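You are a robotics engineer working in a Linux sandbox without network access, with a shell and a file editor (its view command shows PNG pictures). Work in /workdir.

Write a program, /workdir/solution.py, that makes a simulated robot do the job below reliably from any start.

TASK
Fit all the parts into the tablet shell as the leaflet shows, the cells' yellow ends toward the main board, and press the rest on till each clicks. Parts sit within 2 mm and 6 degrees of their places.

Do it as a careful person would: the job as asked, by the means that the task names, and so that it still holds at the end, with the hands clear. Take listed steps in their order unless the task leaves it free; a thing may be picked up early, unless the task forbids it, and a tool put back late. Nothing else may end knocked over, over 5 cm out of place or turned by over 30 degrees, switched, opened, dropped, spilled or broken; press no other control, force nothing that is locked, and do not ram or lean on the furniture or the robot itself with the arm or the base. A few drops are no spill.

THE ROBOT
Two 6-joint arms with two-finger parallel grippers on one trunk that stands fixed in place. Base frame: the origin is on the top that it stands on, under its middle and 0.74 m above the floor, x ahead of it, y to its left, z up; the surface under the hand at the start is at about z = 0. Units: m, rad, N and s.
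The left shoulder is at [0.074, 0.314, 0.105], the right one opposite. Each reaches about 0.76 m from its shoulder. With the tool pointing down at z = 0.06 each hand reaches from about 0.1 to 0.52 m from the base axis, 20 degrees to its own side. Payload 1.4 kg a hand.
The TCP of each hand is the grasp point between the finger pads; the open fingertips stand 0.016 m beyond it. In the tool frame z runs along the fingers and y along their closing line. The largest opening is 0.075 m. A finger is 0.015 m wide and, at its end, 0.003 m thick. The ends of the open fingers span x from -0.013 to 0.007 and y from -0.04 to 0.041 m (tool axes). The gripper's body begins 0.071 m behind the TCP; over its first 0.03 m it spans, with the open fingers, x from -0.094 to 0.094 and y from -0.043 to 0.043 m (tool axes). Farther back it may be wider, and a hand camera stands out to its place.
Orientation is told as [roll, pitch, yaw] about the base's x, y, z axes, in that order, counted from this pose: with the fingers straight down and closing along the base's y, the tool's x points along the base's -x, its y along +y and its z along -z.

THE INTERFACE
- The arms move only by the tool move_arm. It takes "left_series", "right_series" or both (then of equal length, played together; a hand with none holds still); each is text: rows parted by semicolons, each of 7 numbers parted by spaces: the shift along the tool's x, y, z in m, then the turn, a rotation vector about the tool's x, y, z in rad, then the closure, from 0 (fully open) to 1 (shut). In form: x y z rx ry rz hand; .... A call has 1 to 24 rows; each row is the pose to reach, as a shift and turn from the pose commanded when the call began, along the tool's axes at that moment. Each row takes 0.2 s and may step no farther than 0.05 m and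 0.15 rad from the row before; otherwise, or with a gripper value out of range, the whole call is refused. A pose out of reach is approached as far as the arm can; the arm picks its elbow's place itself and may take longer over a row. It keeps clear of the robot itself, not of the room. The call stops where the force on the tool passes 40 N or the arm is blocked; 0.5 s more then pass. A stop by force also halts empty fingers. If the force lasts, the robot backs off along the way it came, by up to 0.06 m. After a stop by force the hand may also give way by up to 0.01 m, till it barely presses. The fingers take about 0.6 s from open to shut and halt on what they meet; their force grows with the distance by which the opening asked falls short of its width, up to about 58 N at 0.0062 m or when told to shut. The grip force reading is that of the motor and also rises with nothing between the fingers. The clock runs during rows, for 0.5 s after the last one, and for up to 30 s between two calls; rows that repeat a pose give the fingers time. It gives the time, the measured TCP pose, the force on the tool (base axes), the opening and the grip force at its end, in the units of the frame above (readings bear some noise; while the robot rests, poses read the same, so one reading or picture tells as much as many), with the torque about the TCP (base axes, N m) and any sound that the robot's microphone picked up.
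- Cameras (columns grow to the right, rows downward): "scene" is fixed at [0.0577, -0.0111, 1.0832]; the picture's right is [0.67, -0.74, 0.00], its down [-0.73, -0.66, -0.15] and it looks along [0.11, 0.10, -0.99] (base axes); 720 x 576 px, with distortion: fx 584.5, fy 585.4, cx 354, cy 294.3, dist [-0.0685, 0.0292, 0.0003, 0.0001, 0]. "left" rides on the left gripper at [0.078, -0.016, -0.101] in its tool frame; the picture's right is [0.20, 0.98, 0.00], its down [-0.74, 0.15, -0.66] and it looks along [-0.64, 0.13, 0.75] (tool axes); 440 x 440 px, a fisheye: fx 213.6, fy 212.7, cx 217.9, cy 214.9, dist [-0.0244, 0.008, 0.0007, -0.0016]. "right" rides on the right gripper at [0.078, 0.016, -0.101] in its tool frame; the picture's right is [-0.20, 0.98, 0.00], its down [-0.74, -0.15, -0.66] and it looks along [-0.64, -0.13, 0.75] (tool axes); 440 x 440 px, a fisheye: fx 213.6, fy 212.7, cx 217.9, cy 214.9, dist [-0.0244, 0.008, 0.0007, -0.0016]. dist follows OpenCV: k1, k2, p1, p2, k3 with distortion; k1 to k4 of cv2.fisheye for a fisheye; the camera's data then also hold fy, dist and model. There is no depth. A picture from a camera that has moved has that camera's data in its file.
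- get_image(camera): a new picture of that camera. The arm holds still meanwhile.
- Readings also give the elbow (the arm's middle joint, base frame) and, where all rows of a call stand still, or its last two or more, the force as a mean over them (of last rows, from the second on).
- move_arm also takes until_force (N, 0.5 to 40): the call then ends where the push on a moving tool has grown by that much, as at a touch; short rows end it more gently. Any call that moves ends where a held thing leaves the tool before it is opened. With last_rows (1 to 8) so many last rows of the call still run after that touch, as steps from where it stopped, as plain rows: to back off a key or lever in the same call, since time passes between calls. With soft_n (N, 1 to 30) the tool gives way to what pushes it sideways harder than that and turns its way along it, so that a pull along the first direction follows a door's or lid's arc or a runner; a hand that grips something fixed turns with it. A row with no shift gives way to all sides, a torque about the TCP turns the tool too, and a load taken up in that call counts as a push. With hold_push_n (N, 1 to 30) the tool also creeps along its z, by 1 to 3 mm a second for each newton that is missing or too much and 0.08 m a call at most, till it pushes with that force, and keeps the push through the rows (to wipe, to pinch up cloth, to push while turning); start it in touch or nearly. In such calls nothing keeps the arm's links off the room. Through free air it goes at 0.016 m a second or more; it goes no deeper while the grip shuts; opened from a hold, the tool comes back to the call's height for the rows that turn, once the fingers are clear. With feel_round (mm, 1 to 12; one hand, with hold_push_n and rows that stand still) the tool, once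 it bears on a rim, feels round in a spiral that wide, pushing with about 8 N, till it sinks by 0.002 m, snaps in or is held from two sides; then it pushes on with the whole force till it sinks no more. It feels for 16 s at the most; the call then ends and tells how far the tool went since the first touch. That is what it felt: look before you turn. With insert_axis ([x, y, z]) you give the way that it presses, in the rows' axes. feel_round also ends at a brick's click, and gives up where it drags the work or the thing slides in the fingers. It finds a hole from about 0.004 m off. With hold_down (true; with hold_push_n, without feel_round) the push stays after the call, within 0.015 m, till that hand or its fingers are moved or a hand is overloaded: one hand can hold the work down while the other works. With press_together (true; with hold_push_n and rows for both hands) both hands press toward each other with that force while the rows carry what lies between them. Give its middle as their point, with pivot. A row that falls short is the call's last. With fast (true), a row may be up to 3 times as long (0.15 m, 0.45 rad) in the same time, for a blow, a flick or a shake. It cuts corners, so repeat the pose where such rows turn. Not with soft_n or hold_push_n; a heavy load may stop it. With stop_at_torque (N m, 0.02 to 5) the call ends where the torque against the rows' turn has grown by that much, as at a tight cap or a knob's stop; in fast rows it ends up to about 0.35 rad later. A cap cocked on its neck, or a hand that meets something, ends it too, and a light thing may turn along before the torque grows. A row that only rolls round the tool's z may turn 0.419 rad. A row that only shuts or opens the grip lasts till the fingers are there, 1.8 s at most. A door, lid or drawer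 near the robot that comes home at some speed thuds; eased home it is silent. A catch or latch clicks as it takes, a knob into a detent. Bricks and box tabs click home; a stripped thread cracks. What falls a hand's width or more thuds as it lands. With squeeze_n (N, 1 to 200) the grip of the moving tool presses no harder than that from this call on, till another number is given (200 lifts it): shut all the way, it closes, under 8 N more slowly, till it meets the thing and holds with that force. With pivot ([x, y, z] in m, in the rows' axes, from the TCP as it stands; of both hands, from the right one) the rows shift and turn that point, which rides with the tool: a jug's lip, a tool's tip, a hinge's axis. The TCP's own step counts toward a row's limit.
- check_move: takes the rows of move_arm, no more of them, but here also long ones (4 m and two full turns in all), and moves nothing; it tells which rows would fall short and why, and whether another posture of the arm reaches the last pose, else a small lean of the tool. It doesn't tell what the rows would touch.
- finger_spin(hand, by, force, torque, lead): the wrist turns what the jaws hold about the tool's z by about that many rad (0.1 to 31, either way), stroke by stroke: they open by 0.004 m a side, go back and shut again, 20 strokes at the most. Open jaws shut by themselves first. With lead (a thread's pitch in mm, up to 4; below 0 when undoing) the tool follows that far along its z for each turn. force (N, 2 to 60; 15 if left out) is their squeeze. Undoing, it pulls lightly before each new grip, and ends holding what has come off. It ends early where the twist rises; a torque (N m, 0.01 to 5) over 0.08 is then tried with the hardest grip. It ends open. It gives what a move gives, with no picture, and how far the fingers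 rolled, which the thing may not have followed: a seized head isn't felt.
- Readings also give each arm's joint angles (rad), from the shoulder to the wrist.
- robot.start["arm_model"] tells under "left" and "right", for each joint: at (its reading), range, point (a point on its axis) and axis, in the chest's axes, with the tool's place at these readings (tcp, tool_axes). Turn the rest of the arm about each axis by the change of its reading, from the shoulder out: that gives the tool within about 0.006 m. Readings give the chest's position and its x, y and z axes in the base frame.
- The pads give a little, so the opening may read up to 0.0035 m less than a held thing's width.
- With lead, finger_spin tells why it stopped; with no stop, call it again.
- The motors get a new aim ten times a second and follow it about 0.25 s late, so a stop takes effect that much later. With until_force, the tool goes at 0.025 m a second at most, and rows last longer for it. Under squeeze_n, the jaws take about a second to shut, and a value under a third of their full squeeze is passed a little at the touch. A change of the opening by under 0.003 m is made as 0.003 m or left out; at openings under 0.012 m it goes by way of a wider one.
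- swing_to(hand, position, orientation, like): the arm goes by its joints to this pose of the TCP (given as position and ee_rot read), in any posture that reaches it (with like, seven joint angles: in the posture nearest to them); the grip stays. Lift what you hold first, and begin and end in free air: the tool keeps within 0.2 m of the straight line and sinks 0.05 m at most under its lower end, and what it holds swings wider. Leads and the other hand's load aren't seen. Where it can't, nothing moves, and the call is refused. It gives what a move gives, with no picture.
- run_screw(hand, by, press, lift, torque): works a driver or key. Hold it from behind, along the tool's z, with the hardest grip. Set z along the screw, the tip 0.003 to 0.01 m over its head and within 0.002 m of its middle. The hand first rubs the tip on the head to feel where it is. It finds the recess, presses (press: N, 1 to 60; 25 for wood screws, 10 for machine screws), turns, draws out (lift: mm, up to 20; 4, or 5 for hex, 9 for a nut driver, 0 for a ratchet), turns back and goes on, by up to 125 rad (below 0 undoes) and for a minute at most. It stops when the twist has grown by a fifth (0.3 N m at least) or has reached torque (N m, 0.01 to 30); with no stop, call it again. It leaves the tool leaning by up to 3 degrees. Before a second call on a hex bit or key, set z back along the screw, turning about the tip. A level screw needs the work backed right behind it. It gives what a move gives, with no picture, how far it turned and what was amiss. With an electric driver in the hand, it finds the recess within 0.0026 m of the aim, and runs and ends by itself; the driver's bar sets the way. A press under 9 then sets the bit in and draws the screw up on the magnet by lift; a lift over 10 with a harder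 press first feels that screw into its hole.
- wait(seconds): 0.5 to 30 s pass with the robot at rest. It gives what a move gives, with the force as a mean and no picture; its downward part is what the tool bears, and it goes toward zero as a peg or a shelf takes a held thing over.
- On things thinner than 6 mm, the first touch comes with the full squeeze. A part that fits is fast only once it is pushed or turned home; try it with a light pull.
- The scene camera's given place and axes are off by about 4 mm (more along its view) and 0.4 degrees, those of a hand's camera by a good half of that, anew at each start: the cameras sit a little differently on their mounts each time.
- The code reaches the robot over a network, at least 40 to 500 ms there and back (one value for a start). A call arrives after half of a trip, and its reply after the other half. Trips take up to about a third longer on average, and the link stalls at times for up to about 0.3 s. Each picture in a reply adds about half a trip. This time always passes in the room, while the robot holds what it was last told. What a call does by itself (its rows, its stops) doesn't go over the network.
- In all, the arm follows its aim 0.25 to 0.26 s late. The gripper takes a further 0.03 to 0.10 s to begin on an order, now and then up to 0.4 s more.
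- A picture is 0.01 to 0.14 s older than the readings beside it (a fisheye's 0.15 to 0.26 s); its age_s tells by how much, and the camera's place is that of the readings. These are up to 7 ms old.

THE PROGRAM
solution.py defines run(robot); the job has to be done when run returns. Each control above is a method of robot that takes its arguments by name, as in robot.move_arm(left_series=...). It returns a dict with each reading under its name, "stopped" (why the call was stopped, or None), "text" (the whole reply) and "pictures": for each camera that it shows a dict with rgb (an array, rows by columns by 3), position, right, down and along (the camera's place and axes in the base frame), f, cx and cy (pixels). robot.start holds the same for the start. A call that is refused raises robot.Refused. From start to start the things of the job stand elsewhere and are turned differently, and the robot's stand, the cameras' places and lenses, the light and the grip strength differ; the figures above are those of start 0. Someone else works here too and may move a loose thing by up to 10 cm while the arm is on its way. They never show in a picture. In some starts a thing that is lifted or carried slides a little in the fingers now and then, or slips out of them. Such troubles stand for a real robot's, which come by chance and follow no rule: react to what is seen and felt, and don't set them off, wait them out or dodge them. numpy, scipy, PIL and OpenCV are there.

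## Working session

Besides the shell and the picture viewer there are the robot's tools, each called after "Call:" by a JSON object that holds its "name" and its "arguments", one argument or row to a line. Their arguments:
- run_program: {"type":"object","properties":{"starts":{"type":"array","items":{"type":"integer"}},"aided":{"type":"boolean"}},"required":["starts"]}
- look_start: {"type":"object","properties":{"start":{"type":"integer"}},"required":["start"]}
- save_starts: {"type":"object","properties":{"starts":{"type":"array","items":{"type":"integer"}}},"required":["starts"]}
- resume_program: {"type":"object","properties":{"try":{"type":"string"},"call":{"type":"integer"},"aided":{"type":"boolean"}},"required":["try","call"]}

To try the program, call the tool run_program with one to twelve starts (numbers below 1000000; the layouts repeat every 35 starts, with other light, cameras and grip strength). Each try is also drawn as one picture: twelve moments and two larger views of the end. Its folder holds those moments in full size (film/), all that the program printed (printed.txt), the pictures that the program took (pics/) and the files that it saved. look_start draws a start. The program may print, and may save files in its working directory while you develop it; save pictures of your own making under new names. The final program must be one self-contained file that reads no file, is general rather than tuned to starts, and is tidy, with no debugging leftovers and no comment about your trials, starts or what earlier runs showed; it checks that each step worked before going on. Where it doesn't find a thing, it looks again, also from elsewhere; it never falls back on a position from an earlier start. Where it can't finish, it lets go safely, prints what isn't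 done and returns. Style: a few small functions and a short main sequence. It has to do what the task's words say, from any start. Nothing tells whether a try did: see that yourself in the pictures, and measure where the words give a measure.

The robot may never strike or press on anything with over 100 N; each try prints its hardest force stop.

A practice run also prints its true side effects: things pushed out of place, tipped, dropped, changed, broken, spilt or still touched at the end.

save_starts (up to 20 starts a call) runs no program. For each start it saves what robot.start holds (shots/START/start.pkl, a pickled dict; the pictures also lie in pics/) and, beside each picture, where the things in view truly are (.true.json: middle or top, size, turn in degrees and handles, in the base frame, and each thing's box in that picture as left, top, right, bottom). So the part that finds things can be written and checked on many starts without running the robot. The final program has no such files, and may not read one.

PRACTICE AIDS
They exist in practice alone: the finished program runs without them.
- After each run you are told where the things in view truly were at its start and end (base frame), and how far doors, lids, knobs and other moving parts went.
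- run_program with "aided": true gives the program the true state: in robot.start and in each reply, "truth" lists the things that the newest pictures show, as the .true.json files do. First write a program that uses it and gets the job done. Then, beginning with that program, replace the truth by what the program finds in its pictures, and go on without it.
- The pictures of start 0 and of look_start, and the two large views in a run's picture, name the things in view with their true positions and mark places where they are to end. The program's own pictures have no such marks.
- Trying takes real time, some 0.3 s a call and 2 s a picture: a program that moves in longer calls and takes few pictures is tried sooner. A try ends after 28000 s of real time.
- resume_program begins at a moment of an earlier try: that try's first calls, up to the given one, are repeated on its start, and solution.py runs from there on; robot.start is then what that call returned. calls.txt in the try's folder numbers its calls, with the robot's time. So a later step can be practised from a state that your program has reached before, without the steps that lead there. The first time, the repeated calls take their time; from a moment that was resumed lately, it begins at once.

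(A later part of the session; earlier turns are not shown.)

```bash
cd /workdir; cat > tab.py <<'E'
import json,pickle,numpy as np
for s in range(35):
    d=pickle.load(open(f'shots/{s}/start.pkl','rb'))
    th={}
    for c in ['scene','left','right']:
        for t in json.load(open(f'shots/{s}/pics/000_{c}.true.json'))['things']:
            th[(t['name'],tuple(t['centre']))]=t
    p=d['pictures']['scene']
    print(f"== {s} cam {p['position']} f {p['f']} n={len(th)} L {d['left_position']} R {d['right_position']} base {d['arm_model']['left']['point'][0]} {d['arm_model']['right']['point'][0]} chest {d['chest position']}")
    out=[]
    for k,t in th.items():
        if t['name'] in('battery cell','main board','large camera','charging board','long ribbon') or t['name'] not in ('short ribbon','speaker box','small camera','vibration motor','long shield can','short shield can'):
            out.append(f"{t['name'][:6]} {t['centre']} y{t['yaw']:.0f} t{t['tilt']}")
    print('   ',' | '.join(out))
E
python3 tab.py
```

```text
== 0 cam [ 0.0577 -0.0111  1.0832] f 584.5 n=16 L [0.2226, 0.509, 0.1171] R [0.3953, -0.2961, 0.1231] base [0.06, 0.3, -0.0409] [0.06, -0.3, -0.0409] chest [0.0, 0.0, 0.1051]
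    batter [0.433, 0.047, 0.002] y119 t0 | batter [0.334, 0.469, 0.009] y-56 t9 | main b [0.17, -0.243, 0.006] y61 t10 | large  [0.179, 0.381, 0.015] y-96 t0 | chargi [0.251, -0.131, 0.014] y72 t0 | long r [0.345, -0.281, 0.013] y-108 t0
== 1 cam [-0.0239  0.0064  1.0652] f 591.4 n=16 L [0.3975, 0.2962, 0.1043] R [0.3996, -0.296, 0.1274] base [0.06, 0.3, -0.0409] [0.06, -0.3, -0.0409] chest [0.0, -0.0, 0.1049]
    batter [0.285, 0.42, 0.006] y-137 t4 | batter [0.139, -0.042, 0.002] y135 t0 | main b [0.17, -0.222, 0.002] y-104 t0 | large  [0.25, 0.245, 0.015] y-90 t0 | chargi [0.259, -0.224, 0.014] y92 t0 | long r [0.399, -0.332, 0.013] y-88 t0
== 2 cam [-0.6387  2.3637  1.1268] f 727.5 n=16 L [0.3966, 0.2961, 0.1145] R [0.3971, -0.2965, 0.1202] base [0.06, 0.3, -0.0409] [0.06, -0.3, -0.0409] chest [-0.0002, -0.0001, 0.1049]
    batter [0.534, 0.239, 0.002] y-27 t0 | batter [0.167, -0.095, 0.002] y63 t0 | main b [0.166, -0.223, 0.002] y-139 t0 | chargi [0.218, -0.367, 0.014] y93 t0 | long r [0.358, -0.475, 0.013] y-87 t0 | copper [0.337, -0.385, 0.013] y-87 t0 | blue p [0.417, 0.334, 0.004] y-90 t90 | blue p [0.417, 0.386, 0.005] y-90 t90
== 3 cam [-0.0331 -0.141   1.0262] f 462.2 n=16 L [0.3968, 0.2954, 0.1207] R [0.3972, -0.2962, 0.1259] base [0.06, 0.3, -0.0409] [0.06, -0.3, -0.0409] chest [0.0, -0.0001, 0.1049]
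    batter [0.507, 0.432, 0.002] y119 t0 | batter [0.098, 0.112, 0.002] y153 t0 | main b [0.431, 0.08, 0.005] y-51 t4 | large  [0.207, 0.361, 0.015] y-95 t0 | chargi [0.216, -0.12, 0.014] y86 t0 | long r [0.343, -0.242, 0.013] y-94 t0
== 4 cam [-0.0899 -0.0526  1.0319] f 635.9 n=16 L [0.3969, 0.2963, 0.1152] R [0.3974, -0.2958, 0.1206] base [0.06, 0.3, -0.0409] [0.06, -0.3, -0.0409] chest [-0.0001, 0.0001, 0.1051]
    batter [0.423, 0.354, 0.01] y-35 t10 | batter [0.065, 0.138, 0.002] y-68 t0 | main b [0.15, -0.373, 0.002] y-76 t0 | large  [0.263, 0.244, 0.015] y-84 t0 | chargi [0.232, -0.218, 0.014] y83 t0 | long r [0.352, -0.348, 0.013] y-97 t0
== 5 cam [-0.1086  0.3069  1.0205] f 723.7 n=16 L [0.3933, 0.2962, 0.1152] R [0.3977, -0.2962, 0.1204] base [0.06, 0.3, -0.0409] [0.06, -0.3, -0.0409] chest [-0.0, 0.0001, 0.1049]
    batter [0.384, -0.037, 0.005] y-31 t5 | batter [0.483, -0.129, 0.002] y-32 t0 | main b [0.136, -0.611, 0.002] y101 t0 | large  [0.173, -0.086, 0.015] y-107 t0 | chargi [0.273, -0.637, 0.014] y92 t0 | long r [0.411, -0.746, 0.013] y-88 t0
== 6 cam [-0.4063 -0.3457  1.5003] f 727.5 n=16 L [0.3974, 0.2962, 0.1234] R [0.3067, -0.2965, 0.125] base [0.06, 0.3, -0.0409] [0.06, -0.3, -0.0409] chest [-0.0, -0.0, 0.1049]
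    batter [0.229, -0.008, 0.002] y104 t0 | batter [-0.044, -0.344, 0.002] y-174 t0 | main b [0.054, -0.45, 0.002] y142 t0 | large  [0.15, -0.155, 0.015] y-90 t0 | chargi [0.072, -0.647, 0.014] y82 t0 | long r [0.191, -0.778, 0.013] y-98 t0
== 7 cam [6.0000e-04 1.7550e-01 1.0016e+00] f 631.8 n=16 L [0.3975, 0.2951, 0.1115] R [0.3972, -0.2959, 0.1205] base [0.06, 0.3, -0.0409] [0.06, -0.3, -0.0409] chest [-0.0001, -0.0001, 0.1051]
    batter [0.423, -0.077, 0.006] y64 t5 | batter [0.214, -0.029, 0.006] y174 t6 | main b [0.358, -0.387, 0.014] y86 t1 | large  [0.199, 0.161, 0.015] y-69 t0 | chargi [0.215, -0.307, 0.014] y90 t0 | long r [0.351, -0.421, 0.013] y-90 t1
== 8 cam [-0.101   0.3272  0.9334] f 676.8 n=16 L [0.3976, 0.2953, 0.1063] R [0.3968, -0.296, 0.1213] base [0.06, 0.3, -0.0409] [0.06, -0.3, -0.0409] chest [-0.0, -0.0002, 0.1049]
    batter [0.306, 0.221, 0.006] y-41 t4 | batter [0.098, 0.093, 0.002] y-120 t0 | main b [0.297, -0.656, 0.002] y53 t0 | large  [0.245, 0.038, 0.015] y-93 t0 | chargi [0.235, -0.404, 0.014] y90 t0 | long r [0.37, -0.517, 0.013] y-90 t0
== 9 cam [0.0152 0.048  1.045 ] f 528.6 n=16 L [0.397, 0.2962, 0.1151] R [0.3975, -0.2958, 0.1207] base [0.06, 0.3, -0.0409] [0.06, -0.3, -0.0409] chest [-0.0001, 0.0001, 0.105]
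    batter [0.174, 0.169, 0.006] y84 t4 | batter [0.422, -0.015, 0.006] y-148 t5 | main b [0.107, -0.051, 0.002] y-114 t0 | large  [0.245, 0.255, 0.015] y-105 t0 | chargi [0.218, -0.283, 0.014] y77 t0 | long r [0.323, -0.425, 0.013] y-103 t0
== 10 cam [ 0.0286 -0.0278  1.1013] f 563.9 n=16 L [0.3967, 0.2958, 0.1127] R [0.3986, -0.2957, 0.1201] base [0.06, 0.3, -0.0409] [0.06, -0.3, -0.0409] chest [0.0001, 0.0001, 0.1051]
    batter [0.119, 0.458, 0.002] y-101 t0 | batter [0.16, 0.031, 0.002] y-70 t0 | main b [0.313, -0.304, 0.002] y11 t0 | large  [0.267, 0.334, 0.015] y-91 t0 | chargi [0.223, -0.104, 0.014] y90 t0 | long r [0.358, -0.219, 0.013] y-90 t0
== 11 cam [0.006  0.0657 1.1086] f 579.7 n=16 L [0.3972, 0.2996, 0.1106] R [0.1879, -0.6288, 0.1213] base [0.06, 0.3, -0.0409] [0.06, -0.3, -0.0409] chest [0.0001, 0.0001, 0.1051]
    batter [0.418, 0.173, 0.002] y-93 t0 | batter [0.367, 0.075, 0.009] y71 t12 | main b [0.141, -0.447, 0.009] y47 t10 | large  [0.148, 0.093, 0.015] y-101 t0 | chargi [0.179, -0.416, 0.015] y87 t10 | long r [0.308, -0.538, 0.013] y-93 t0
== 12 cam [ 0.0459 -0.164   1.0257] f 563.6 n=16 L [0.3934, 0.2959, 0.1126] R [0.3989, -0.2958, 0.1199] base [0.06, 0.3, -0.0409] [0.06, -0.3, -0.0409] chest [0.0, -0.0002, 0.1049]
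    batter [0.436, 0.142, 0.002] y169 t0 | batter [0.514, 0.385, 0.002] y6 t0 | main b [0.144, -0.168, 0.005] y32 t4 | large  [0.247, 0.382, 0.015] y-95 t0 | chargi [0.204, -0.121, 0.014] y87 t0 | long r [0.332, -0.241, 0.013] y-93 t0
== 13 cam [0.0139 0.0895 1.1016] f 549.6 n=16 L [0.3961, 0.2963, 0.1149] R [0.1881, -0.6277, 0.1181] base [0.06, 0.3, -0.0409] [0.06, -0.3, -0.0409] chest [0.0, -0.0001, 0.1049]
    batter [0.156, 0.091, 0.002] y172 t0 | batter [0.169, -0.068, 0.002] y-164 t0 | main b [0.415, -0.561, 0.01] y-77 t9 | large  [0.269, 0.05, 0.015] y-90 t0 | chargi [0.195, -0.471, 0.014] y108 t0 | long r [0.359, -0.538, 0.014] y-72 t9
== 14 cam [-0.1709 -0.4186  1.1232] f 531.4 n=16 L [0.3954, 0.2961, 0.1148] R [0.3876, -0.2206, 0.1207] base [0.06, 0.3, -0.0409] [0.06, -0.3, -0.0409] chest [0.0001, 0.0001, 0.1048]
    batter [0.264, 0.034, 0.002] y-11 t0 | batter [0.144, -0.072, 0.005] y-12 t5 | main b [0.095, -0.445, 0.002] y56 t0 | large  [0.207, -0.111, 0.015] y-91 t0 | chargi [0.11, -0.59, 0.014] y86 t0 | long r [0.237, -0.713, 0.013] y-94 t0
== 15 cam [-0.0729 -0.2873  1.4571] f 727.5 n=16 L [0.3992, 0.2956, 0.1137] R [0.3978, -0.2963, 0.1245] base [0.06, 0.3, -0.0409] [0.06, -0.3, -0.0409] chest [0.0001, 0.0, 0.1049]
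    batter [0.213, -0.062, 0.006] y113 t6 | batter [0.307, 0.236, 0.006] y16 t6 | main b [0.338, -0.575, 0.016] y-68 t4 | large  [0.25, 0.045, 0.015] y-90 t0 | chargi [0.193, -0.428, 0.014] y77 t0 | long r [0.298, -0.57, 0.013] y-103 t1
== 16 cam [-0.0175 -0.2021  1.1217] f 643.6 n=16 L [0.398, 0.2962, 0.1169] R [0.1599, -0.5418, 0.126] base [0.06, 0.3, -0.0409] [0.06, -0.3, -0.0409] chest [-0.0, -0.0, 0.1052]
    batter [0.084, 0.089, 0.005] y139 t4 | batter [0.453, 0.169, 0.002] y13 t0 | main b [0.206, -0.317, 0.005] y-127 t4 | large  [0.154, 0.033, 0.015] y-82 t0 | chargi [0.194, -0.446, 0.014] y96 t0 | long r [0.34, -0.545, 0.013] y-84 t0
== 17 cam [-0.0175 -0.1929  1.1689] f 518.5 n=16 L [0.3972, 0.2956, 0.1173] R [0.3955, -0.2961, 0.1229] base [0.06, 0.3, -0.0409] [0.06, -0.3, -0.0409] chest [-0.0, -0.0, 0.1049]
    batter [0.159, -0.017, 0.005] y-107 t5 | batter [0.372, -0.396, 0.006] y-106 t5 | main b [0.076, -0.698, 0.005] y-177 t4 | large  [0.207, -0.118, 0.015] y-90 t0 | chargi [0.137, -0.603, 0.014] y92 t0 | long r [0.276, -0.711, 0.013] y-88 t0
== 18 cam [ 0.0399 -0.4408  1.1381] f 482.0 n=16 L [0.3981, 0.2956, 0.1182] R [0.3969, -0.2964, 0.1214] base [0.06, 0.3, -0.0409] [0.06, -0.3, -0.0409] chest [0.0001, -0.0, 0.105]
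    batter [0.441, -0.304, 0.002] y142 t0 | batter [0.189, -0.27, 0.002] y158 t0 | main b [0.151, -0.41, 0.002] y148 t0 | large  [0.14, -0.103, 0.015] y-61 t0 | chargi [0.225, -0.532, 0.014] y80 t0 | long r [0.339, -0.667, 0.013] y-100 t0
== 19 cam [-0.1026 -0.0501  0.638 ] f 349.2 n=16 L [0.3968, 0.2957, 0.1089] R [0.3976, -0.2959, 0.1217] base [0.06, 0.3, -0.0409] [0.06, -0.3, -0.0409] chest [-0.0001, 0.0002, 0.105]
    batter [0.471, -0.074, 0.002] y162 t0 | batter [0.125, -0.099, 0.006] y-179 t5 | main b [0.106, -0.46, 0.002] y-72 t0 | large  [0.186, -0.176, 0.015] y-56 t0 | chargi [0.282, -0.627, 0.014] y66 t0 | long r [0.358, -0.786, 0.013] y-114 t0
== 20 cam [-0.195  -0.2725  1.1701] f 554.8 n=16 L [0.3972, 0.2954, 0.1254] R [0.3967, -0.2964, 0.125] base [0.06, 0.3, -0.0409] [0.06, -0.3, -0.0409] chest [-0.0001, 0.0001, 0.105]
    batter [0.295, 0.054, 0.006] y-24 t0 | batter [0.206, -0.317, 0.006] y-127 t5 | main b [0.181, -0.833, 0.002] y-25 t0 | large  [0.247, -0.16, 0.015] y-92 t0 | chargi [0.147, -0.598, 0.014] y86 t0 | long r [0.273, -0.721, 0.013] y-94 t0
== 21 cam [-0.1209 -0.3968  1.3905] f 727.5 n=16 L [0.396, 0.2957, 0.1193] R [0.3967, -0.2964, 0.1251] base [0.06, 0.3, -0.0409] [0.06, -0.3, -0.0409] chest [-0.0, 0.0001, 0.1052]
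    batter [0.115, 0.059, 0.002] y11 t0 | batter [0.392, 0.266, 0.01] y165 t11 | main b [0.302, -0.389, 0.015] y-75 t1 | large  [0.232, 0.17, 0.015] y-87 t0 | chargi [0.238, -0.336, 0.014] y65 t0 | long r [0.311, -0.497, 0.013] y-115 t0
== 22 cam [ 0.0722 -0.2061  0.9905] f 558.8 n=16 L [0.3946, 0.2958, 0.1179] R [0.3975, -0.2965, 0.1208] base [0.06, 0.3, -0.0409] [0.06, -0.3, -0.0409] chest [0.0002, -0.0, 0.105]
    batter [0.407, 0.432, 0.011] y-151 t11 | batter [0.433, 0.187, 0.002] y36 t0 | main b [0.151, -0.117, 0.004] y178 t3 | large  [0.253, 0.363, 0.015] y-96 t0 | chargi [0.235, -0.134, 0.014] y90 t0 | long r [0.371, -0.247, 0.013] y-90 t0
== 23 cam [-0.0547  0.7773  0.6256] f 640.5 n=16 L [0.3952, 0.2965, 0.1151] R [0.3978, -0.296, 0.1208] base [0.06, 0.3, -0.0409] [0.06, -0.3, -0.0409] chest [0.0002, -0.0002, 0.105]
    batter [0.427, 0.201, 0.006] y-137 t4 | batter [0.442, 0.065, 0.002] y81 t0 | main b [0.163, -0.128, 0.007] y83 t0 | large  [0.254, 0.375, 0.015] y-81 t0 | chargi [0.192, -0.115, 0.014] y92 t0 | long r [0.331, -0.224, 0.013] y-88 t0
== 24 cam [ 0.0512 -0.1135  1.0335] f 579.0 n=16 L [0.399, 0.2957, 0.12] R [0.3966, -0.2962, 0.1207] base [0.06, 0.3, -0.0409] [0.06, -0.3, -0.0409] chest [-0.0001, 0.0001, 0.1051]
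    batter [0.144, 0.129, 0.002] y22 t0 | main b [0.134, -0.028, 0.002] y50 t0 | large  [0.233, 0.33, 0.015] y-70 t0 | chargi [0.187, -0.11, 0.014] y84 t0 | long r [0.309, -0.237, 0.013] y-96 t0 | copper [0.302, -0.145, 0.013] y-96 t0
== 25 cam [-0.183   0.3871  0.8818] f 695.2 n=16 L [0.3958, 0.2961, 0.121] R [0.1604, -0.5418, 0.1255] base [0.06, 0.3, -0.0409] [0.06, -0.3, -0.0409] chest [0.0002, -0.0, 0.105]
    batter [0.48, 0.089, 0.002] y47 t0 | batter [0.442, -0.144, 0.002] y-61 t0 | main b [0.364, -0.618, 0.002] y158 t0 | large  [0.181, 0.051, 0.015] y-66 t0 | chargi [0.24, -0.404, 0.014] y87 t0 | long r [0.369, -0.525, 0.013] y-93 t0
== 26 cam [-0.1177 -0.5311  1.4575] f 691.2 n=16 L [0.3958, 0.2959, 0.1114] R [0.3979, -0.2959, 0.1199] base [0.06, 0.3, -0.0409] [0.06, -0.3, -0.0409] chest [0.0001, 0.0, 0.1052]
    batter [0.39, -0.054, 0.009] y86 t9 | batter [0.434, -0.456, 0.002] y-177 t0 | main b [0.344, -0.572, 0.012] y-164 t6 | large  [0.183, -0.173, 0.015] y-80 t0 | chargi [0.187, -0.597, 0.014] y84 t0 | long r [0.31, -0.724, 0.013] y-96 t0
== 27 cam [0.0451 0.0684 1.082 ] f 607.8 n=16 L [0.3983, 0.2956, 0.11] R [0.3983, -0.2957, 0.1197] base [0.06, 0.3, -0.0409] [0.06, -0.3, -0.0409] chest [0.0001, 0.0, 0.105]
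    batter [0.373, 0.31, 0.009] y-121 t10 | batter [0.429, 0.167, 0.014] y167 t0 | main b [0.269, -0.504, 0.002] y-76 t0 | large  [0.238, 0.202, 0.015] y-85 t0 | chargi [0.236, -0.252, 0.014] y86 t0 | long r [0.363, -0.375, 0.013] y-94 t0
== 28 cam [-0.1679  0.8637  1.0032] f 727.5 n=16 L [0.3967, 0.2957, 0.1149] R [0.3973, -0.2963, 0.1206] base [0.06, 0.3, -0.0409] [0.06, -0.3, -0.0409] chest [0.0001, 0.0001, 0.1052]
    batter [0.537, 0.305, 0.002] y12 t0 | batter [0.129, 0.042, 0.002] y71 t0 | main b [0.274, -0.41, 0.002] y128 t0 | large  [0.179, 0.25, 0.015] y-69 t0 | chargi [0.223, -0.207, 0.014] y88 t0 | long r [0.354, -0.327, 0.013] y-92 t0 | copper [0.34, -0.235, 0.013] y-92 t0
== 29 cam [-0.1137  1.2212  1.1982] f 727.5 n=16 L [0.3972, 0.2956, 0.1173] R [0.3957, -0.2965, 0.1231] base [0.06, 0.3, -0.0409] [0.06, -0.3, -0.0409] chest [0.0, 0.0001, 0.1049]
    batter [0.462, 0.245, 0.009] y96 t13 | batter [0.283, 0.326, 0.006] y77 t6 | main b [0.259, -0.454, 0.013] y-175 t24 | large  [0.26, 0.148, 0.015] y-88 t0 | chargi [0.21, -0.312, 0.014] y75 t0 | long r [0.311, -0.458, 0.014] y-105 t23
== 30 cam [-0.3837  0.6554  0.4796] f 634.6 n=16 L [0.3959, 0.2957, 0.1148] R [0.3977, -0.2962, 0.1205] base [0.06, 0.3, -0.0409] [0.06, -0.3, -0.0409] chest [-0.0001, -0.0001, 0.1051]
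    batter [0.142, 0.164, 0.002] y6 t0 | batter [0.144, 0.402, 0.006] y-171 t7 | main b [0.145, -0.061, 0.005] y-168 t11 | large  [0.206, 0.355, 0.015] y-73 t0 | chargi [0.206, -0.103, 0.014] y86 t0 | long r [0.332, -0.227, 0.013] y-94 t0
== 31 cam [-0.0064  0.1353  1.0273] f 517.5 n=16 L [0.396, 0.2956, 0.1153] R [0.3987, -0.2963, 0.1206] base [0.06, 0.3, -0.0409] [0.06, -0.3, -0.0409] chest [-0.0, 0.0, 0.1051]
    batter [0.152, 0.151, 0.002] y46 t0 | batter [0.206, -0.052, 0.006] y-159 t5 | main b [0.302, -0.382, 0.013] y-93 t10 | large  [0.271, 0.182, 0.015] y-87 t0 | chargi [0.228, -0.346, 0.014] y116 t0 | long r [0.399, -0.39, 0.013] y-64 t0
== 32 cam [-0.3433 -0.7148  0.9122] f 622.6 n=16 L [0.3942, 0.2963, 0.1153] R [0.3977, -0.2962, 0.1203] base [0.06, 0.3, -0.0409] [0.06, -0.3, -0.0409] chest [-0.0, -0.0, 0.105]
    batter [0.473, -0.105, 0.002] y154 t0 | batter [0.126, -0.026, 0.005] y161 t6 | main b [0.047, -0.603, 0.002] y-97 t0 | large  [0.166, -0.109, 0.015] y-100 t0 | chargi [0.273, -0.61, 0.014] y87 t0 | long r [0.402, -0.731, 0.013] y-93 t0 | copper [0.389, -0.639, 0.013] y-93 t0
== 33 cam [-0.0761 -0.0283  1.0601] f 633.9 n=16 L [0.3976, 0.296, 0.1112] R [0.3975, -0.2956, 0.1207] base [0.06, 0.3, -0.0409] [0.06, -0.3, -0.0409] chest [-0.0001, 0.0, 0.1051]
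    batter [0.492, 0.298, 0.005] y152 t4 | batter [0.245, 0.445, 0.006] y67 t6 | main b [0.166, -0.383, 0.002] y52 t0 | large  [0.26, 0.241, 0.015] y-88 t0 | chargi [0.244, -0.212, 0.014] y88 t0 | long r [0.374, -0.332, 0.013] y-92 t0
== 34 cam [-0.0035 -0.1222  1.1142] f 604.3 n=16 L [0.3981, 0.2964, 0.119] R [0.397, -0.296, 0.1204] base [0.06, 0.3, -0.0409] [0.06, -0.3, -0.0409] chest [-0.0001, -0.0001, 0.1049]
    batter [0.161, 0.47, 0.002] y97 t0 | batter [0.393, 0.375, 0.014] y-106 t0 | main b [0.411, -0.326, 0.002] y-25 t0 | large  [0.252, 0.333, 0.015] y-88 t0 | chargi [0.248, -0.117, 0.014] y96 t0 | long r [0.395, -0.216, 0.013] y-84 t0
```

```bash
cd /workdir; grep -ho '"name": "copper[^}]*}' shots/*/pics/*.true.json | head -3; grep -ho '"name": "[a-z A-Z]*"' shots/*/pics/*.true.json | sort | uniq -c
cat > solution.py <<'E'
import numpy as np, time, pickle, os
from scipy.spatial.transform import Rotation as Rot
R0=np.diag([-1.,1,-1])
def rot(rpy): return Rot.from_euler('xyz',rpy).as_matrix()@R0
def run(robot):
    print(os.getcwd(), os.listdir('.'), os.cpu_count())
    print([a for a in dir(robot) if not a.startswith('_')])
    print(robot.start.get('truth'))
    t=time.time()
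    r=robot.move_arm(left_series="0 0 -0.03 0 0 0 0; 0 0 -0.06 0 0 0 0")
    print(time.time()-t, r['text'], list(r.keys()), list(r['pictures'].keys()) if 'pictures' in r else None)
    t=time.time()
    r=robot.check_move(left_series="0 0 -0.03 0 0 0 0; -0.4 0 -0.06 0 0 0 0")
    print(time.time()-t, r)
    log=[]
    def sw(h,p,o):
        t=time.time()
        try:
            r=robot.swing_to(hand=h,position=p,orientation=o)
            print('swing',p,o,time.time()-t,r['text'], list(r.get('pictures',{}).keys()))
        except robot.Refused as e:
            print('refused',p,o,e); return
        t=time.time()
        r=robot.get_image(camera=h)
        print(time.time()-t, r['text'])
        log.append(r)
    sw('left',[0.3,0.05,0.12],[0,0,0])
    sw('left',[0.36,0.03,0.12],[0,0.5,0])
    sw('left',[0.36,0.03,0.07],[0,0.0,0])
    sw('left',[0.33,0.0,0.06],[0,0.0,0])
    sw('left',[0.3,0.25,0.06],[0,0.0,0])
    sw('right',[0.33,-0.27,0.06],[0,0.0,0])
    sw('right',[0.27,-0.27,0.05],[0,0.0,0])
    sw('left',[0.42,0.05,0.2],[0,-0.9,0])
    sw('left',[0.45,-0.03,0.15],[0,-0.9,0])
    pickle.dump(log,open('log.pkl','wb'))
E
```

```text
"name": "copper heat spreader", "centre": [0.337, -0.385, 0.013], "size": [0.08, 0.018, 0.001], "yaw": -87.0, "tilt": 0, "foot_top_z": [0.012, 0.013]}
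"name": "copper heat spreader", "centre": [0.337, -0.385, 0.013], "size": [0.08, 0.018, 0.001], "yaw": -87.0, "tilt": 0, "foot_top_z": [0.012, 0.013], "box": [90, 92, 159, 139]}
"name": "copper heat spreader", "centre": [0.337, -0.385, 0.013], "size": [0.08, 0.018, 0.001], "yaw": -87.0, "tilt": 0, "foot_top_z": [0.012, 0.013], "box": [380, 289, 389, 296]}
    207 "name": "battery cell"
      6 "name": "blue plug"
    105 "name": "charging board"
     12 "name": "copper heat spreader"
    102 "name": "large camera"
    105 "name": "long ribbon"
    105 "name": "long shield can"
    105 "name": "main board"
    210 "name": "short ribbon"
    105 "name": "short shield can"
     99 "name": "small camera"
    417 "name": "speaker box"
    102 "name": "vibration motor"
```

Call:
{"name": "run_program", "arguments": {
  "starts": [1],
  "aided": true
}}

```text
start 1: the program ran to its end; ended at 15 s after 19 calls; force stops 0; side effects: none; picture: runs/004_start1/film.png
truly, at the start (base frame, m): battery cell middle [0.285, 0.42, 0.006], turned -137.0 degrees; battery cell middle [0.139, -0.042, 0.002], turned 135.0 degrees; main board middle [0.17, -0.222, 0.002], turned -104.0 degrees; short ribbon middle [0.262, -0.29, 0.013], turned -88.0 degrees; short ribbon middle [0.264, -0.334, 0.013], turned -88.0 degrees; speaker box middle [0.32, 0.311, 0.015], turned -90.0 degrees; speaker box middle [0.32, 0.267, 0.015], turned -90.0 degrees; speaker box middle [0.32, 0.223, 0.015], turned -90.0 degrees; speaker box middle [0.32, 0.179, 0.015], turned -90.0 degrees; large camera middle [0.25, 0.245, 0.015], turned -90.0 degrees; small camera middle [0.25, 0.195, 0.015], turned -90.0 degrees; vibration motor middle [0.25, 0.295, 0.014], turned -90.0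 degrees; charging board middle [0.259, -0.224, 0.014], turned 92.0 degrees; long ribbon middle [0.399, -0.332, 0.013], turned -88.0 degrees; long shield can middle [0.329, -0.274, 0.013], turned -88.0 degrees; short shield can middle [0.327, -0.214, 0.013], turned -88.0 degrees
truly, at the end (base frame, m): battery cell middle [0.285, 0.42, 0.006], turned -137.0 degrees; battery cell middle [0.139, -0.042, 0.002], turned 135.0 degrees; main board middle [0.17, -0.222, 0.002], turned -104.0 degrees; short ribbon middle [0.262, -0.29, 0.013], turned -88.0 degrees; short ribbon middle [0.264, -0.334, 0.013], turned -88.0 degrees; charging board middle [0.259, -0.224, 0.014], turned 92.0 degrees; long ribbon middle [0.399, -0.332, 0.013], turned -88.0 degrees; long shield can middle [0.329, -0.274, 0.013], turned -88.0 degrees; short shield can middle [0.327, -0.214, 0.013], turned -88.0 degrees; copper heat spreader middle [0.378, -0.242, 0.013], turned -88.0 degrees; parts board middle [0.341, -0.268, 0.006], turned -88.0 degrees; leaflet middle [0.596, -0.058, 0.133], turned -93.0 degrees; parts board middle [0.335, 0.245, 0.006], turned -90.0 degrees
xes: [[1.0, 0.0, 0.0], [0.0, 1.0, 0.0], [0.0, 0.0, 1.0]] []
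0.711543083190918 taken
swing [0.27, -0.27, 0.05] [0, 0.0, 0] 0.6575689315795898 t: 11.3
left_position: [0.2995, 0.2499, 0.0591]
left_ee_rot: [0.004, 0.014, -0.002]
left_contact_force: [2.5, -0.5, -0.7]
left_wrist_torque: [0.0, 0.01, -0.05]
left_grip_width: 0.0749
left_grasp_force: 0.1
left_joint angles: [0.176, 0.11, 0.0, 1.977, 1.07, 1.571, 0.175]
left_elbow: [0.108, 0.291, 0.367]
right_position: [0.2715, -0.2705, 0.0507]
right_ee_rot: [0.005, 0.005, 0.003]
right_contact_force: [1.7, -0.4, 0.2]
right_wrist_torque: [0.01, 0.0, 0.04]
right_grip_width: 0.0749
right_grasp_force: 0.1
right_joint angles: [0.112, -0.005, 0.0, 2.131, 1.019, 1.566, 0.108]
right_elbow: [0.0789, -0.2981, 0.3689]
chest position: [0.0, -0.0, 0.1049]
chest axes: [[1.0, 0.0, 0.0], [0.0, 1.0, 0.0], [0.0, 0.0, 1.0]] []
0.7974183559417725 taken
swing [0.42, 0.05, 0.2] [0, -0.9, 0] 0.798245906829834 t: 13.1
left_position: [0.4189, 0.0511, 0.1964]
left_ee_rot: [0.012, -0.892, -0.015]
left_contact_force: [-0.4, 1.8, -2.1]
left_wrist_torque: [-0.01, 0.01, -0.02]
left_grip_width: 0.0749
left_grasp_force: 0.1
left_joint angles: [0.77, 0.145, 0.0, 1.571, 0.698, 2.143, 0.538]
left_elbow: [0.1021, 0.2601, 0.366]
right_position: [0.2713, -0.2706, 0.0506]
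right_ee_rot: [0.005, 0.007, 0.004]
right_contact_force: [1.6, 0.2, 1.1]
right_wrist_torque: [0.01, 0.05, 0.01]
right_grip_width: 0.0749
right_grasp_force: 0.0
right_joint angles: [0.112, -0.005, 0.0, 2.131, 1.019, 1.566, 0.108]
right_elbow: [0.0789, -0.2981, 0.3689]
chest position: [0.0, -0.0, 0.1049]
chest axes: [[1.0, 0.0, 0.0], [0.0, 1.0, 0.0], [0.0, 0.0, 1.0]] []
0.7439756393432617 taken
swing [0.45, -0.03, 0.15] [0, -0.9, 0] 0.7102384567260742 t: 14.7
left_position: [0.4485, -0.0291, 0.1496]
left_ee_rot: [0.002, -0.895, -0.007]
left_contact_force: [-1.8, 2.0, -0.7]
left_wrist_torque: [-0.01, 0.03, -0.05]
left_grip_width: 0.0749
left_grasp_force: 0.1
left_joint angles: [0.853, 0.457, 0.0, 1.34, 0.654, 2.197, 0.616]
left_elbow: [0.1501, 0.1971, 0.3421]
right_position: [0.2713, -0.2706, 0.0506]
right_ee_rot: [0.005, 0.007, 0.004]
right_contact_force: [2.1, -0.4, 0.0]
right_wrist_torque: [-0.01, 0.04, -0.01]
right_grip_width: 0.0749
right_grasp_force: 0.0
right_joint angles: [0.112, -0.005, 0.0, 2.133, 1.019, 1.566, 0.108]
right_elbow: [0.0789, -0.2981, 0.3689]
chest position: [0.0, -0.0, 0.1049]
chest axes: [[1.0, 0.0, 0.0], [0.0, 1.0, 0.0], [0.0, 0.0, 1.0]] []
0.5960550308227539 taken
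```

```bash
cd /workdir; ls -R runs/004_start1; head -c 7000 runs/004_start1/printed.txt; cat runs/004_start1/calls.txt
```

```text
runs/004_start1:
calls.txt
film
film.png
log.pkl
pics
printed.txt
solution.py

runs/004_start1/film:
00_0s.png
01_0s.png
02_6s.png
03_6s.png
04_6s.png
05_6s.png
06_11s.png
07_11s.png
08_11s.png
09_11s.png
10_15s.png
11_15s.png

runs/004_start1/pics:
000_left.json
000_left.png
000_right.json
000_right.png
000_scene.json
000_scene.png
004_left.json
004_left.png
007_left.json
007_left.png
010_left.json
010_left.png
012_left.json
012_left.png
014_right.json
014_right.png
017_right.json
017_right.png
019_left.json
019_left.png
021_left.json
021_left.png
/workdir/runs/004_start1 ['.link', 'solution.py', 'printed.txt', 'pics'] 2
['Refused', 'start']
[{'name': 'battery cell', 'centre': [0.285, 0.42, 0.006], 'size': [0.055, 0.066, 0.005], 'yaw': -137.0, 'tilt': 4, 'foot_top_z': [0.0, 0.011]}, {'name': 'battery cell', 'centre': [0.139, -0.042, 0.002], 'size': [0.055, 0.066, 0.005], 'yaw': 135.0, 'tilt': 0, 'foot_top_z': [0.0, 0.005]}, {'name': 'main board', 'centre': [0.17, -0.222, 0.002], 'size': [0.104, 0.032, 0.003], 'yaw': -104.0, 'tilt': 0, 'foot_top_z': [0.0, 0.003]}, {'name': 'short ribbon', 'centre': [0.262, -0.29, 0.013], 'size': [0.012, 0.03, 0.002], 'yaw': -88.0, 'tilt': 0, 'foot_top_z': [0.012, 0.014]}, {'name': 'short ribbon', 'centre': [0.264, -0.334, 0.013], 'size': [0.012, 0.03, 0.002], 'yaw': -88.0, 'tilt': 0, 'foot_top_z': [0.012, 0.014]}, {'name': 'speaker box', 'centre': [0.32, 0.311, 0.015], 'size': [0.02, 0.034, 0.006], 'yaw': -90.0, 'tilt': 0, 'foot_top_z': [0.012, 0.018]}, {'name': 'speaker box', 'centre': [0.32, 0.267, 0.015], 'size': [0.02, 0.034, 0.006], 'yaw': -90.0, 'tilt': 0, 'foot_top_z': [0.012, 0.018]}, {'name': 'speaker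 box', 'centre': [0.32, 0.223, 0.015], 'size': [0.02, 0.034, 0.006], 'yaw': -90.0, 'tilt': 0, 'foot_top_z': [0.012, 0.018]}, {'name': 'speaker box', 'centre': [0.32, 0.179, 0.015], 'size': [0.02, 0.034, 0.006], 'yaw': -90.0, 'tilt': 0, 'foot_top_z': [0.012, 0.018]}, {'name': 'large camera', 'centre': [0.25, 0.245, 0.015], 'size': [0.015, 0.015, 0.006], 'yaw': -90.0, 'tilt': 0, 'foot_top_z': [0.012, 0.019]}, {'name': 'small camera', 'centre': [0.25, 0.195, 0.015], 'size': [0.011, 0.011, 0.006], 'yaw': -90.0, 'tilt': 0, 'foot_top_z': [0.012, 0.018]}, {'name': 'vibration motor', 'centre': [0.25, 0.295, 0.014], 'size': [0.012, 0.012, 0.004], 'yaw': -90.0, 'tilt': 0, 'foot_top_z': [0.012, 0.017]}, {'name': 'charging board', 'centre': [0.259, -0.224, 0.014], 'size': [0.044, 0.016, 0.005], 'yaw': 92.0, 'tilt': 0, 'foot_top_z': [0.012, 0.017]}, {'name': 'long ribbon', 'centre': [0.399, -0.332, 0.013], 'size': [0.012, 0.108, 0.002], 'yaw': -88.0, 'tilt': 0, 'foot_top_z': [0.012, 0.014]}, {'name': 'long shield can', 'centre': [0.329, -0.274, 0.013], 'size': [0.03, 0.016, 0.002], 'yaw': -88.0, 'tilt': 0, 'foot_top_z': [0.012, 0.014]}, {'name': 'short shield can', 'centre': [0.327, -0.214, 0.013], 'size': [0.022, 0.016, 0.002], 'yaw': -88.0, 'tilt': 0, 'foot_top_z': [0.012, 0.014]}]
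0.5707881450653076 t: 1.1
left_position: [0.4182, 0.2954, 0.1504]
left_ee_rot: [-0.007, -0.093, 0.002]
left_contact_force: [-2.2, -0.2, -2.1]
left_wrist_torque: [0.0, -0.29, 0.0]
left_grip_width: 0.0749
left_grasp_force: 0.0
left_joint angles: [0.009, 0.442, 0.0, 1.171, 1.438, 1.566, 0.01]
left_elbow: [0.1929, 0.2991, 0.344]
left hand out of reach, approached as far as the arm can: row 2 (row 2: joint 4 at its end (1 is at the shoulder); short by 0.014 m and 0.0 rad)
right_position: [0.3996, -0.2958, 0.1274]
right_ee_rot: [0.005, 0.016, 0.0]
right_contact_force: [-0.8, 0.1, 0.3]
right_wrist_torque: [0.01, 0.0, -0.03]
right_grip_width: 0.0749
right_grasp_force: 0.0
right_joint angles: [0.009, 0.457, 0.0, 1.257, 1.445, 1.566, 0.009]
right_elbow: [0.196, -0.2991, 0.3422]
left joints allow a turn about the tool's z of: [2.094, -2.094]
chest position: [0.0, -0.0, 0.1049]
chest axes: [[1.0, 0.0, 0.0], [0.0, 1.0, 0.0], [0.0, 0.0, 1.0]] ['stopped', 'text', 't', 'left_position', 'left_ee_rot', 'left_contact_force', 'left_wrist_torque', 'left_grip_width', 'left_grasp_force', 'left_joint angles', 'left_elbow', 'left hand out of reach, approached as far as the arm can', 'right_position', 'right_ee_rot', 'right_contact_force', 'right_wrist_torque', 'right_grip_width', 'right_grasp_force', 'right_joint angles', 'right_elbow', "left joints allow a turn about the tool's z of", 'chest position', 'chest axes', 'truth', 'pictures'] []
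0.19544744491577148 {'stopped': None, 'text': 'left hand would fall short: row 1, 2 (row 1: joint 4 at its end (1 is at the shoulder); short by 0.029 m and 0.0 rad; no clear posture reaches the last pose from here)', 'left hand would fall short': 'row 1, 2 (row 1: joint 4 at its end (1 is at the shoulder); short by 0.029 m and 0.0 rad; no clear posture reaches the last pose from here)', 'truth': [{'name': 'battery cell', 'centre': [0.285, 0.42, 0.006], 'size': [0.055, 0.066, 0.005], 'yaw': -137.0, 'tilt': 4, 'foot_top_z': [0.0, 0.011]}, {'name': 'battery cell', 'centre': [0.139, -0.042, 0.002], 'size': [0.055, 0.066, 0.005], 'yaw': 135.0, 'tilt': 0, 'foot_top_z': [0.0, 0.005]}, {'name': 'main board', 'centre': [0.17, -0.222, 0.002], 'size': [0.104, 0.032, 0.003], 'yaw': -104.0, 'tilt': 0, 'foot_top_z': [0.0, 0.003]}, {'name': 'short ribbon', 'centre': [0.262, -0.29, 0.013], 'size': [0.012, 0.03, 0.002], 'yaw': -88.0, 'tilt': 0, 'foot_top_z': [0.012, 0.014]}, {'name': 'short ribbon', 'centre': [0.264, -0.334, 0.013], 'size': [0.012, 0.03, 0.002], 'yaw': -88.0, 'tilt': 0, 'foot_top_z': [0.012, 0.014]}, {'name': 'speaker box', 'centre': [0.32, 0.311, 0.015], 'size': [0.02, 0.034, 0.006], 'yaw': -90.0, 'tilt': 0, 'foot_top_z': [0.012, 0.018]}, {'name': 'speaker box', 'centre': [0.32, 0.267, 0.015], 'size': [0.02, 0.034, 0.006], 'yaw': -90.0, 'tilt': 0, 'foot_top_z': [0.012, 0.018]}, {'name': 'speaker box', 'centre': [0.32, 0.223, 0.015], 'size': [0.02, 0.034, 0.006], 'yaw': -90.0, 'tilt': 0, 'foot_top_z': [0.012, 0.018]}, {'name': 'speaker box', 'centre': [0.32, 0.179, 0.015], 'size': [0.02, 0.034, 0.006], 'yaw': -90.0, 'tilt': 0, 'foot_top_z': [0.012, 0.018]}, {'name': 'large camera', 'centre': [0.25, 0.245, 0.015], 'size': [0.015, 0.015, 0.006], 'yaw': -90.0, 'tilt': 0, 'foot_top_z':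 [0.012, 0.019]}, {'name': 'small camera', 'centre': [0.25, 0.195, 0.015], 'size': [0.011, 0.011, 0.006], 'yaw': -90.0, 'tilt': 0, 'foot_top_z': [0.012, 0.018]}, {'name': 'vibration motor', 'centre': [0.25, 0.295, 0.014], 'size': [0.012, 0.012, 0.004], 'yaw': -90.0, 'tilt': 0, 'foot_top_z': [0.012, 0.017]}, {'name': 'charging board', 'centre': [0.259, -0.224, 0.014], 'size': [0.044, 0.016, 0.005], 'yaw': 92.0, 'tilt': 0, 'foot_top_z': [0.012, 0.017]}, {'name': 'long ribbon', 'centre': [0.399, -0.332, 0.013], 'size': [0.012, 0.108, 0.002], 'yaw': -88.0, 'tilt': 0, 'foot_top_z': [0.012, 0.014]}, {'name': 'long shield can', 'centre': [0.329, -0.274, 0.013], 'size': [0.03, 0.016, 0.002], 'yaw': -88.0, 'tilt': 0, 'foot_top_z': [0.012, 0.014]}, {'name': 'short shield can', 'centre': [0.327, -0.214, 0.013], 'size': [0.022, 0.016, 0.002], 'yaw': -88.0, 'tilt': 0, 'foot_top_z': [0.012, 0.014]}], 'pictures': {}}
swing [0.3, 0.05, 0.12] [0, 0, 0] 0.7598779201507568 t: 2.8
left_position: [0.3006, 0.0484, 0.1171]
left_ee_rot: [-0.002, 0.012, -0.003]
left_contact_force: [1.0, -1.3, -0.2]
left_wrist_torque: [-0.05, -0.01, 0.03]
left_grip_width: 0.0749
left_grasp_force: 0.1
left_joint angles: [0.721, 0.429, 0.0, 1.335, 1.384, 1.562, 0.716]
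left_elbow: [0.158, 0.214, 0.3451]
right_position: [0.3996, -0.296, 0.1274]
right_ee_rot: [0.0051 1.1 s move_arm
2 1.4 s check_move
3 2.8 s swing_to
4 3.1 s get_image
5 4.7 s swing_to
6 4.9 s get_image
7 6.1 s swing_to
8 6.4 s get_image
9 8.0 s swing_to
10 8.3 s get_image
11 9.8 s swing_to
12 10.1 s get_image
13 11.3 s swing_to
14 11.6 s get_image
15 13.1 s swing_to
16 13.4 s get_image
17 14.7 s swing_to
18 15.0 s get_image
```

View /workdir/runs/004_start1/film.png

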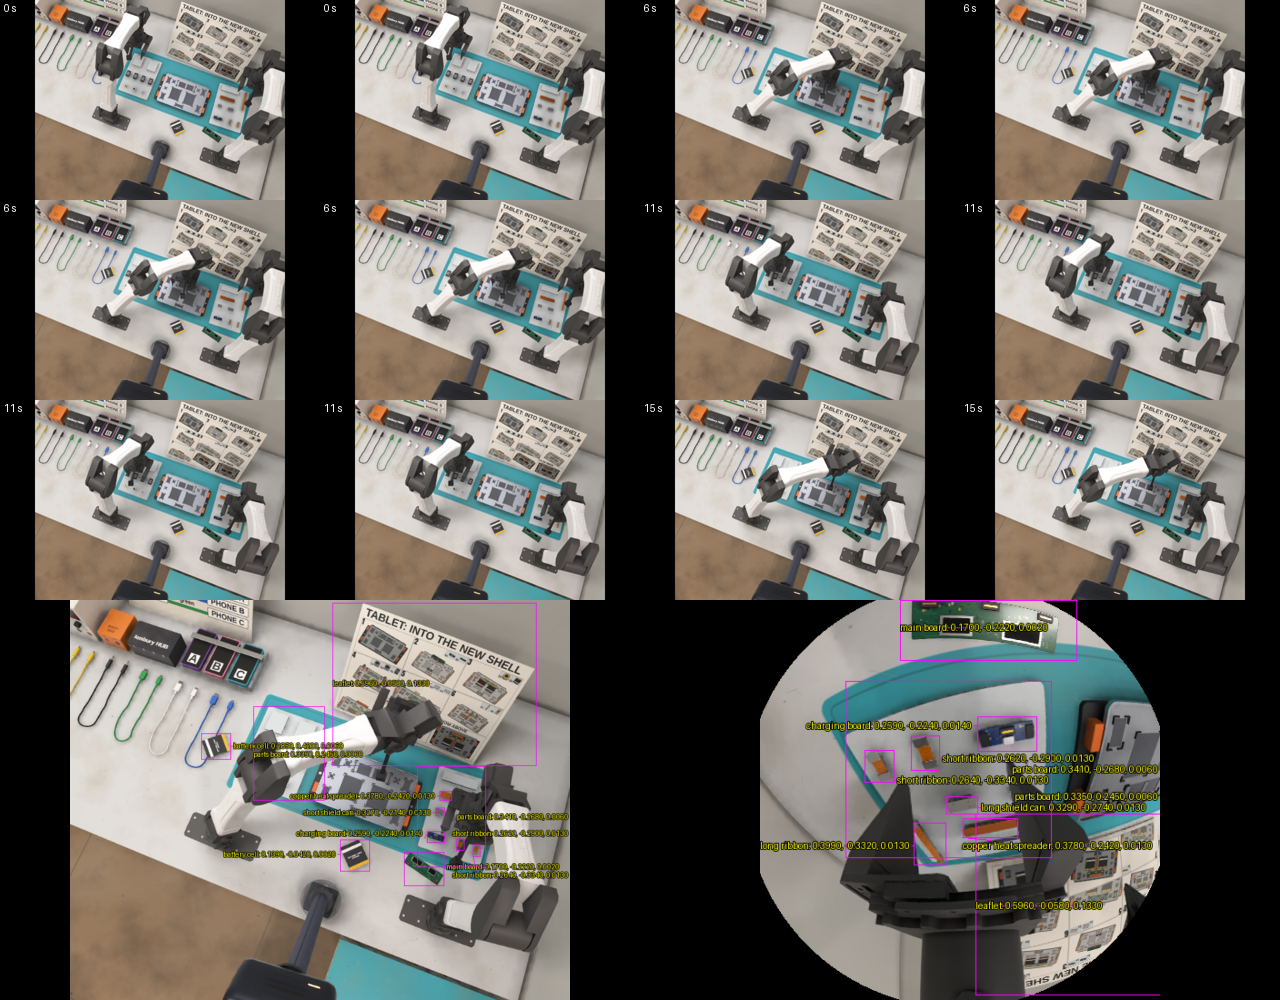

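```bash
cd /workdir; python3 -c "
import cv2,numpy as np,glob
fs=sorted(glob.glob('runs/004_start1/pics/0[0-9][0-9]_*.png'))[3:]
print(fs)
ims=[cv2.resize(cv2.imread(f),None,fx=2,fy=2,interpolation=cv2.INTER_CUBIC) for f in fs]
cv2.imwrite('v/a.png',np.vstack([np.hstack(ims[0:2]),np.hstack(ims[2:4])]))
cv2.imwrite('v/b.png',np.vstack([np.hstack(ims[4:6]),np.hstack(ims[6:8])]))
"
```

```text
['runs/004_start1/pics/004_left.png', 'runs/004_start1/pics/007_left.png', 'runs/004_start1/pics/010_left.png', 'runs/004_start1/pics/012_left.png', 'runs/004_start1/pics/014_right.png', 'runs/004_start1/pics/017_right.png', 'runs/004_start1/pics/019_left.png', 'runs/004_start1/pics/021_left.png']
```

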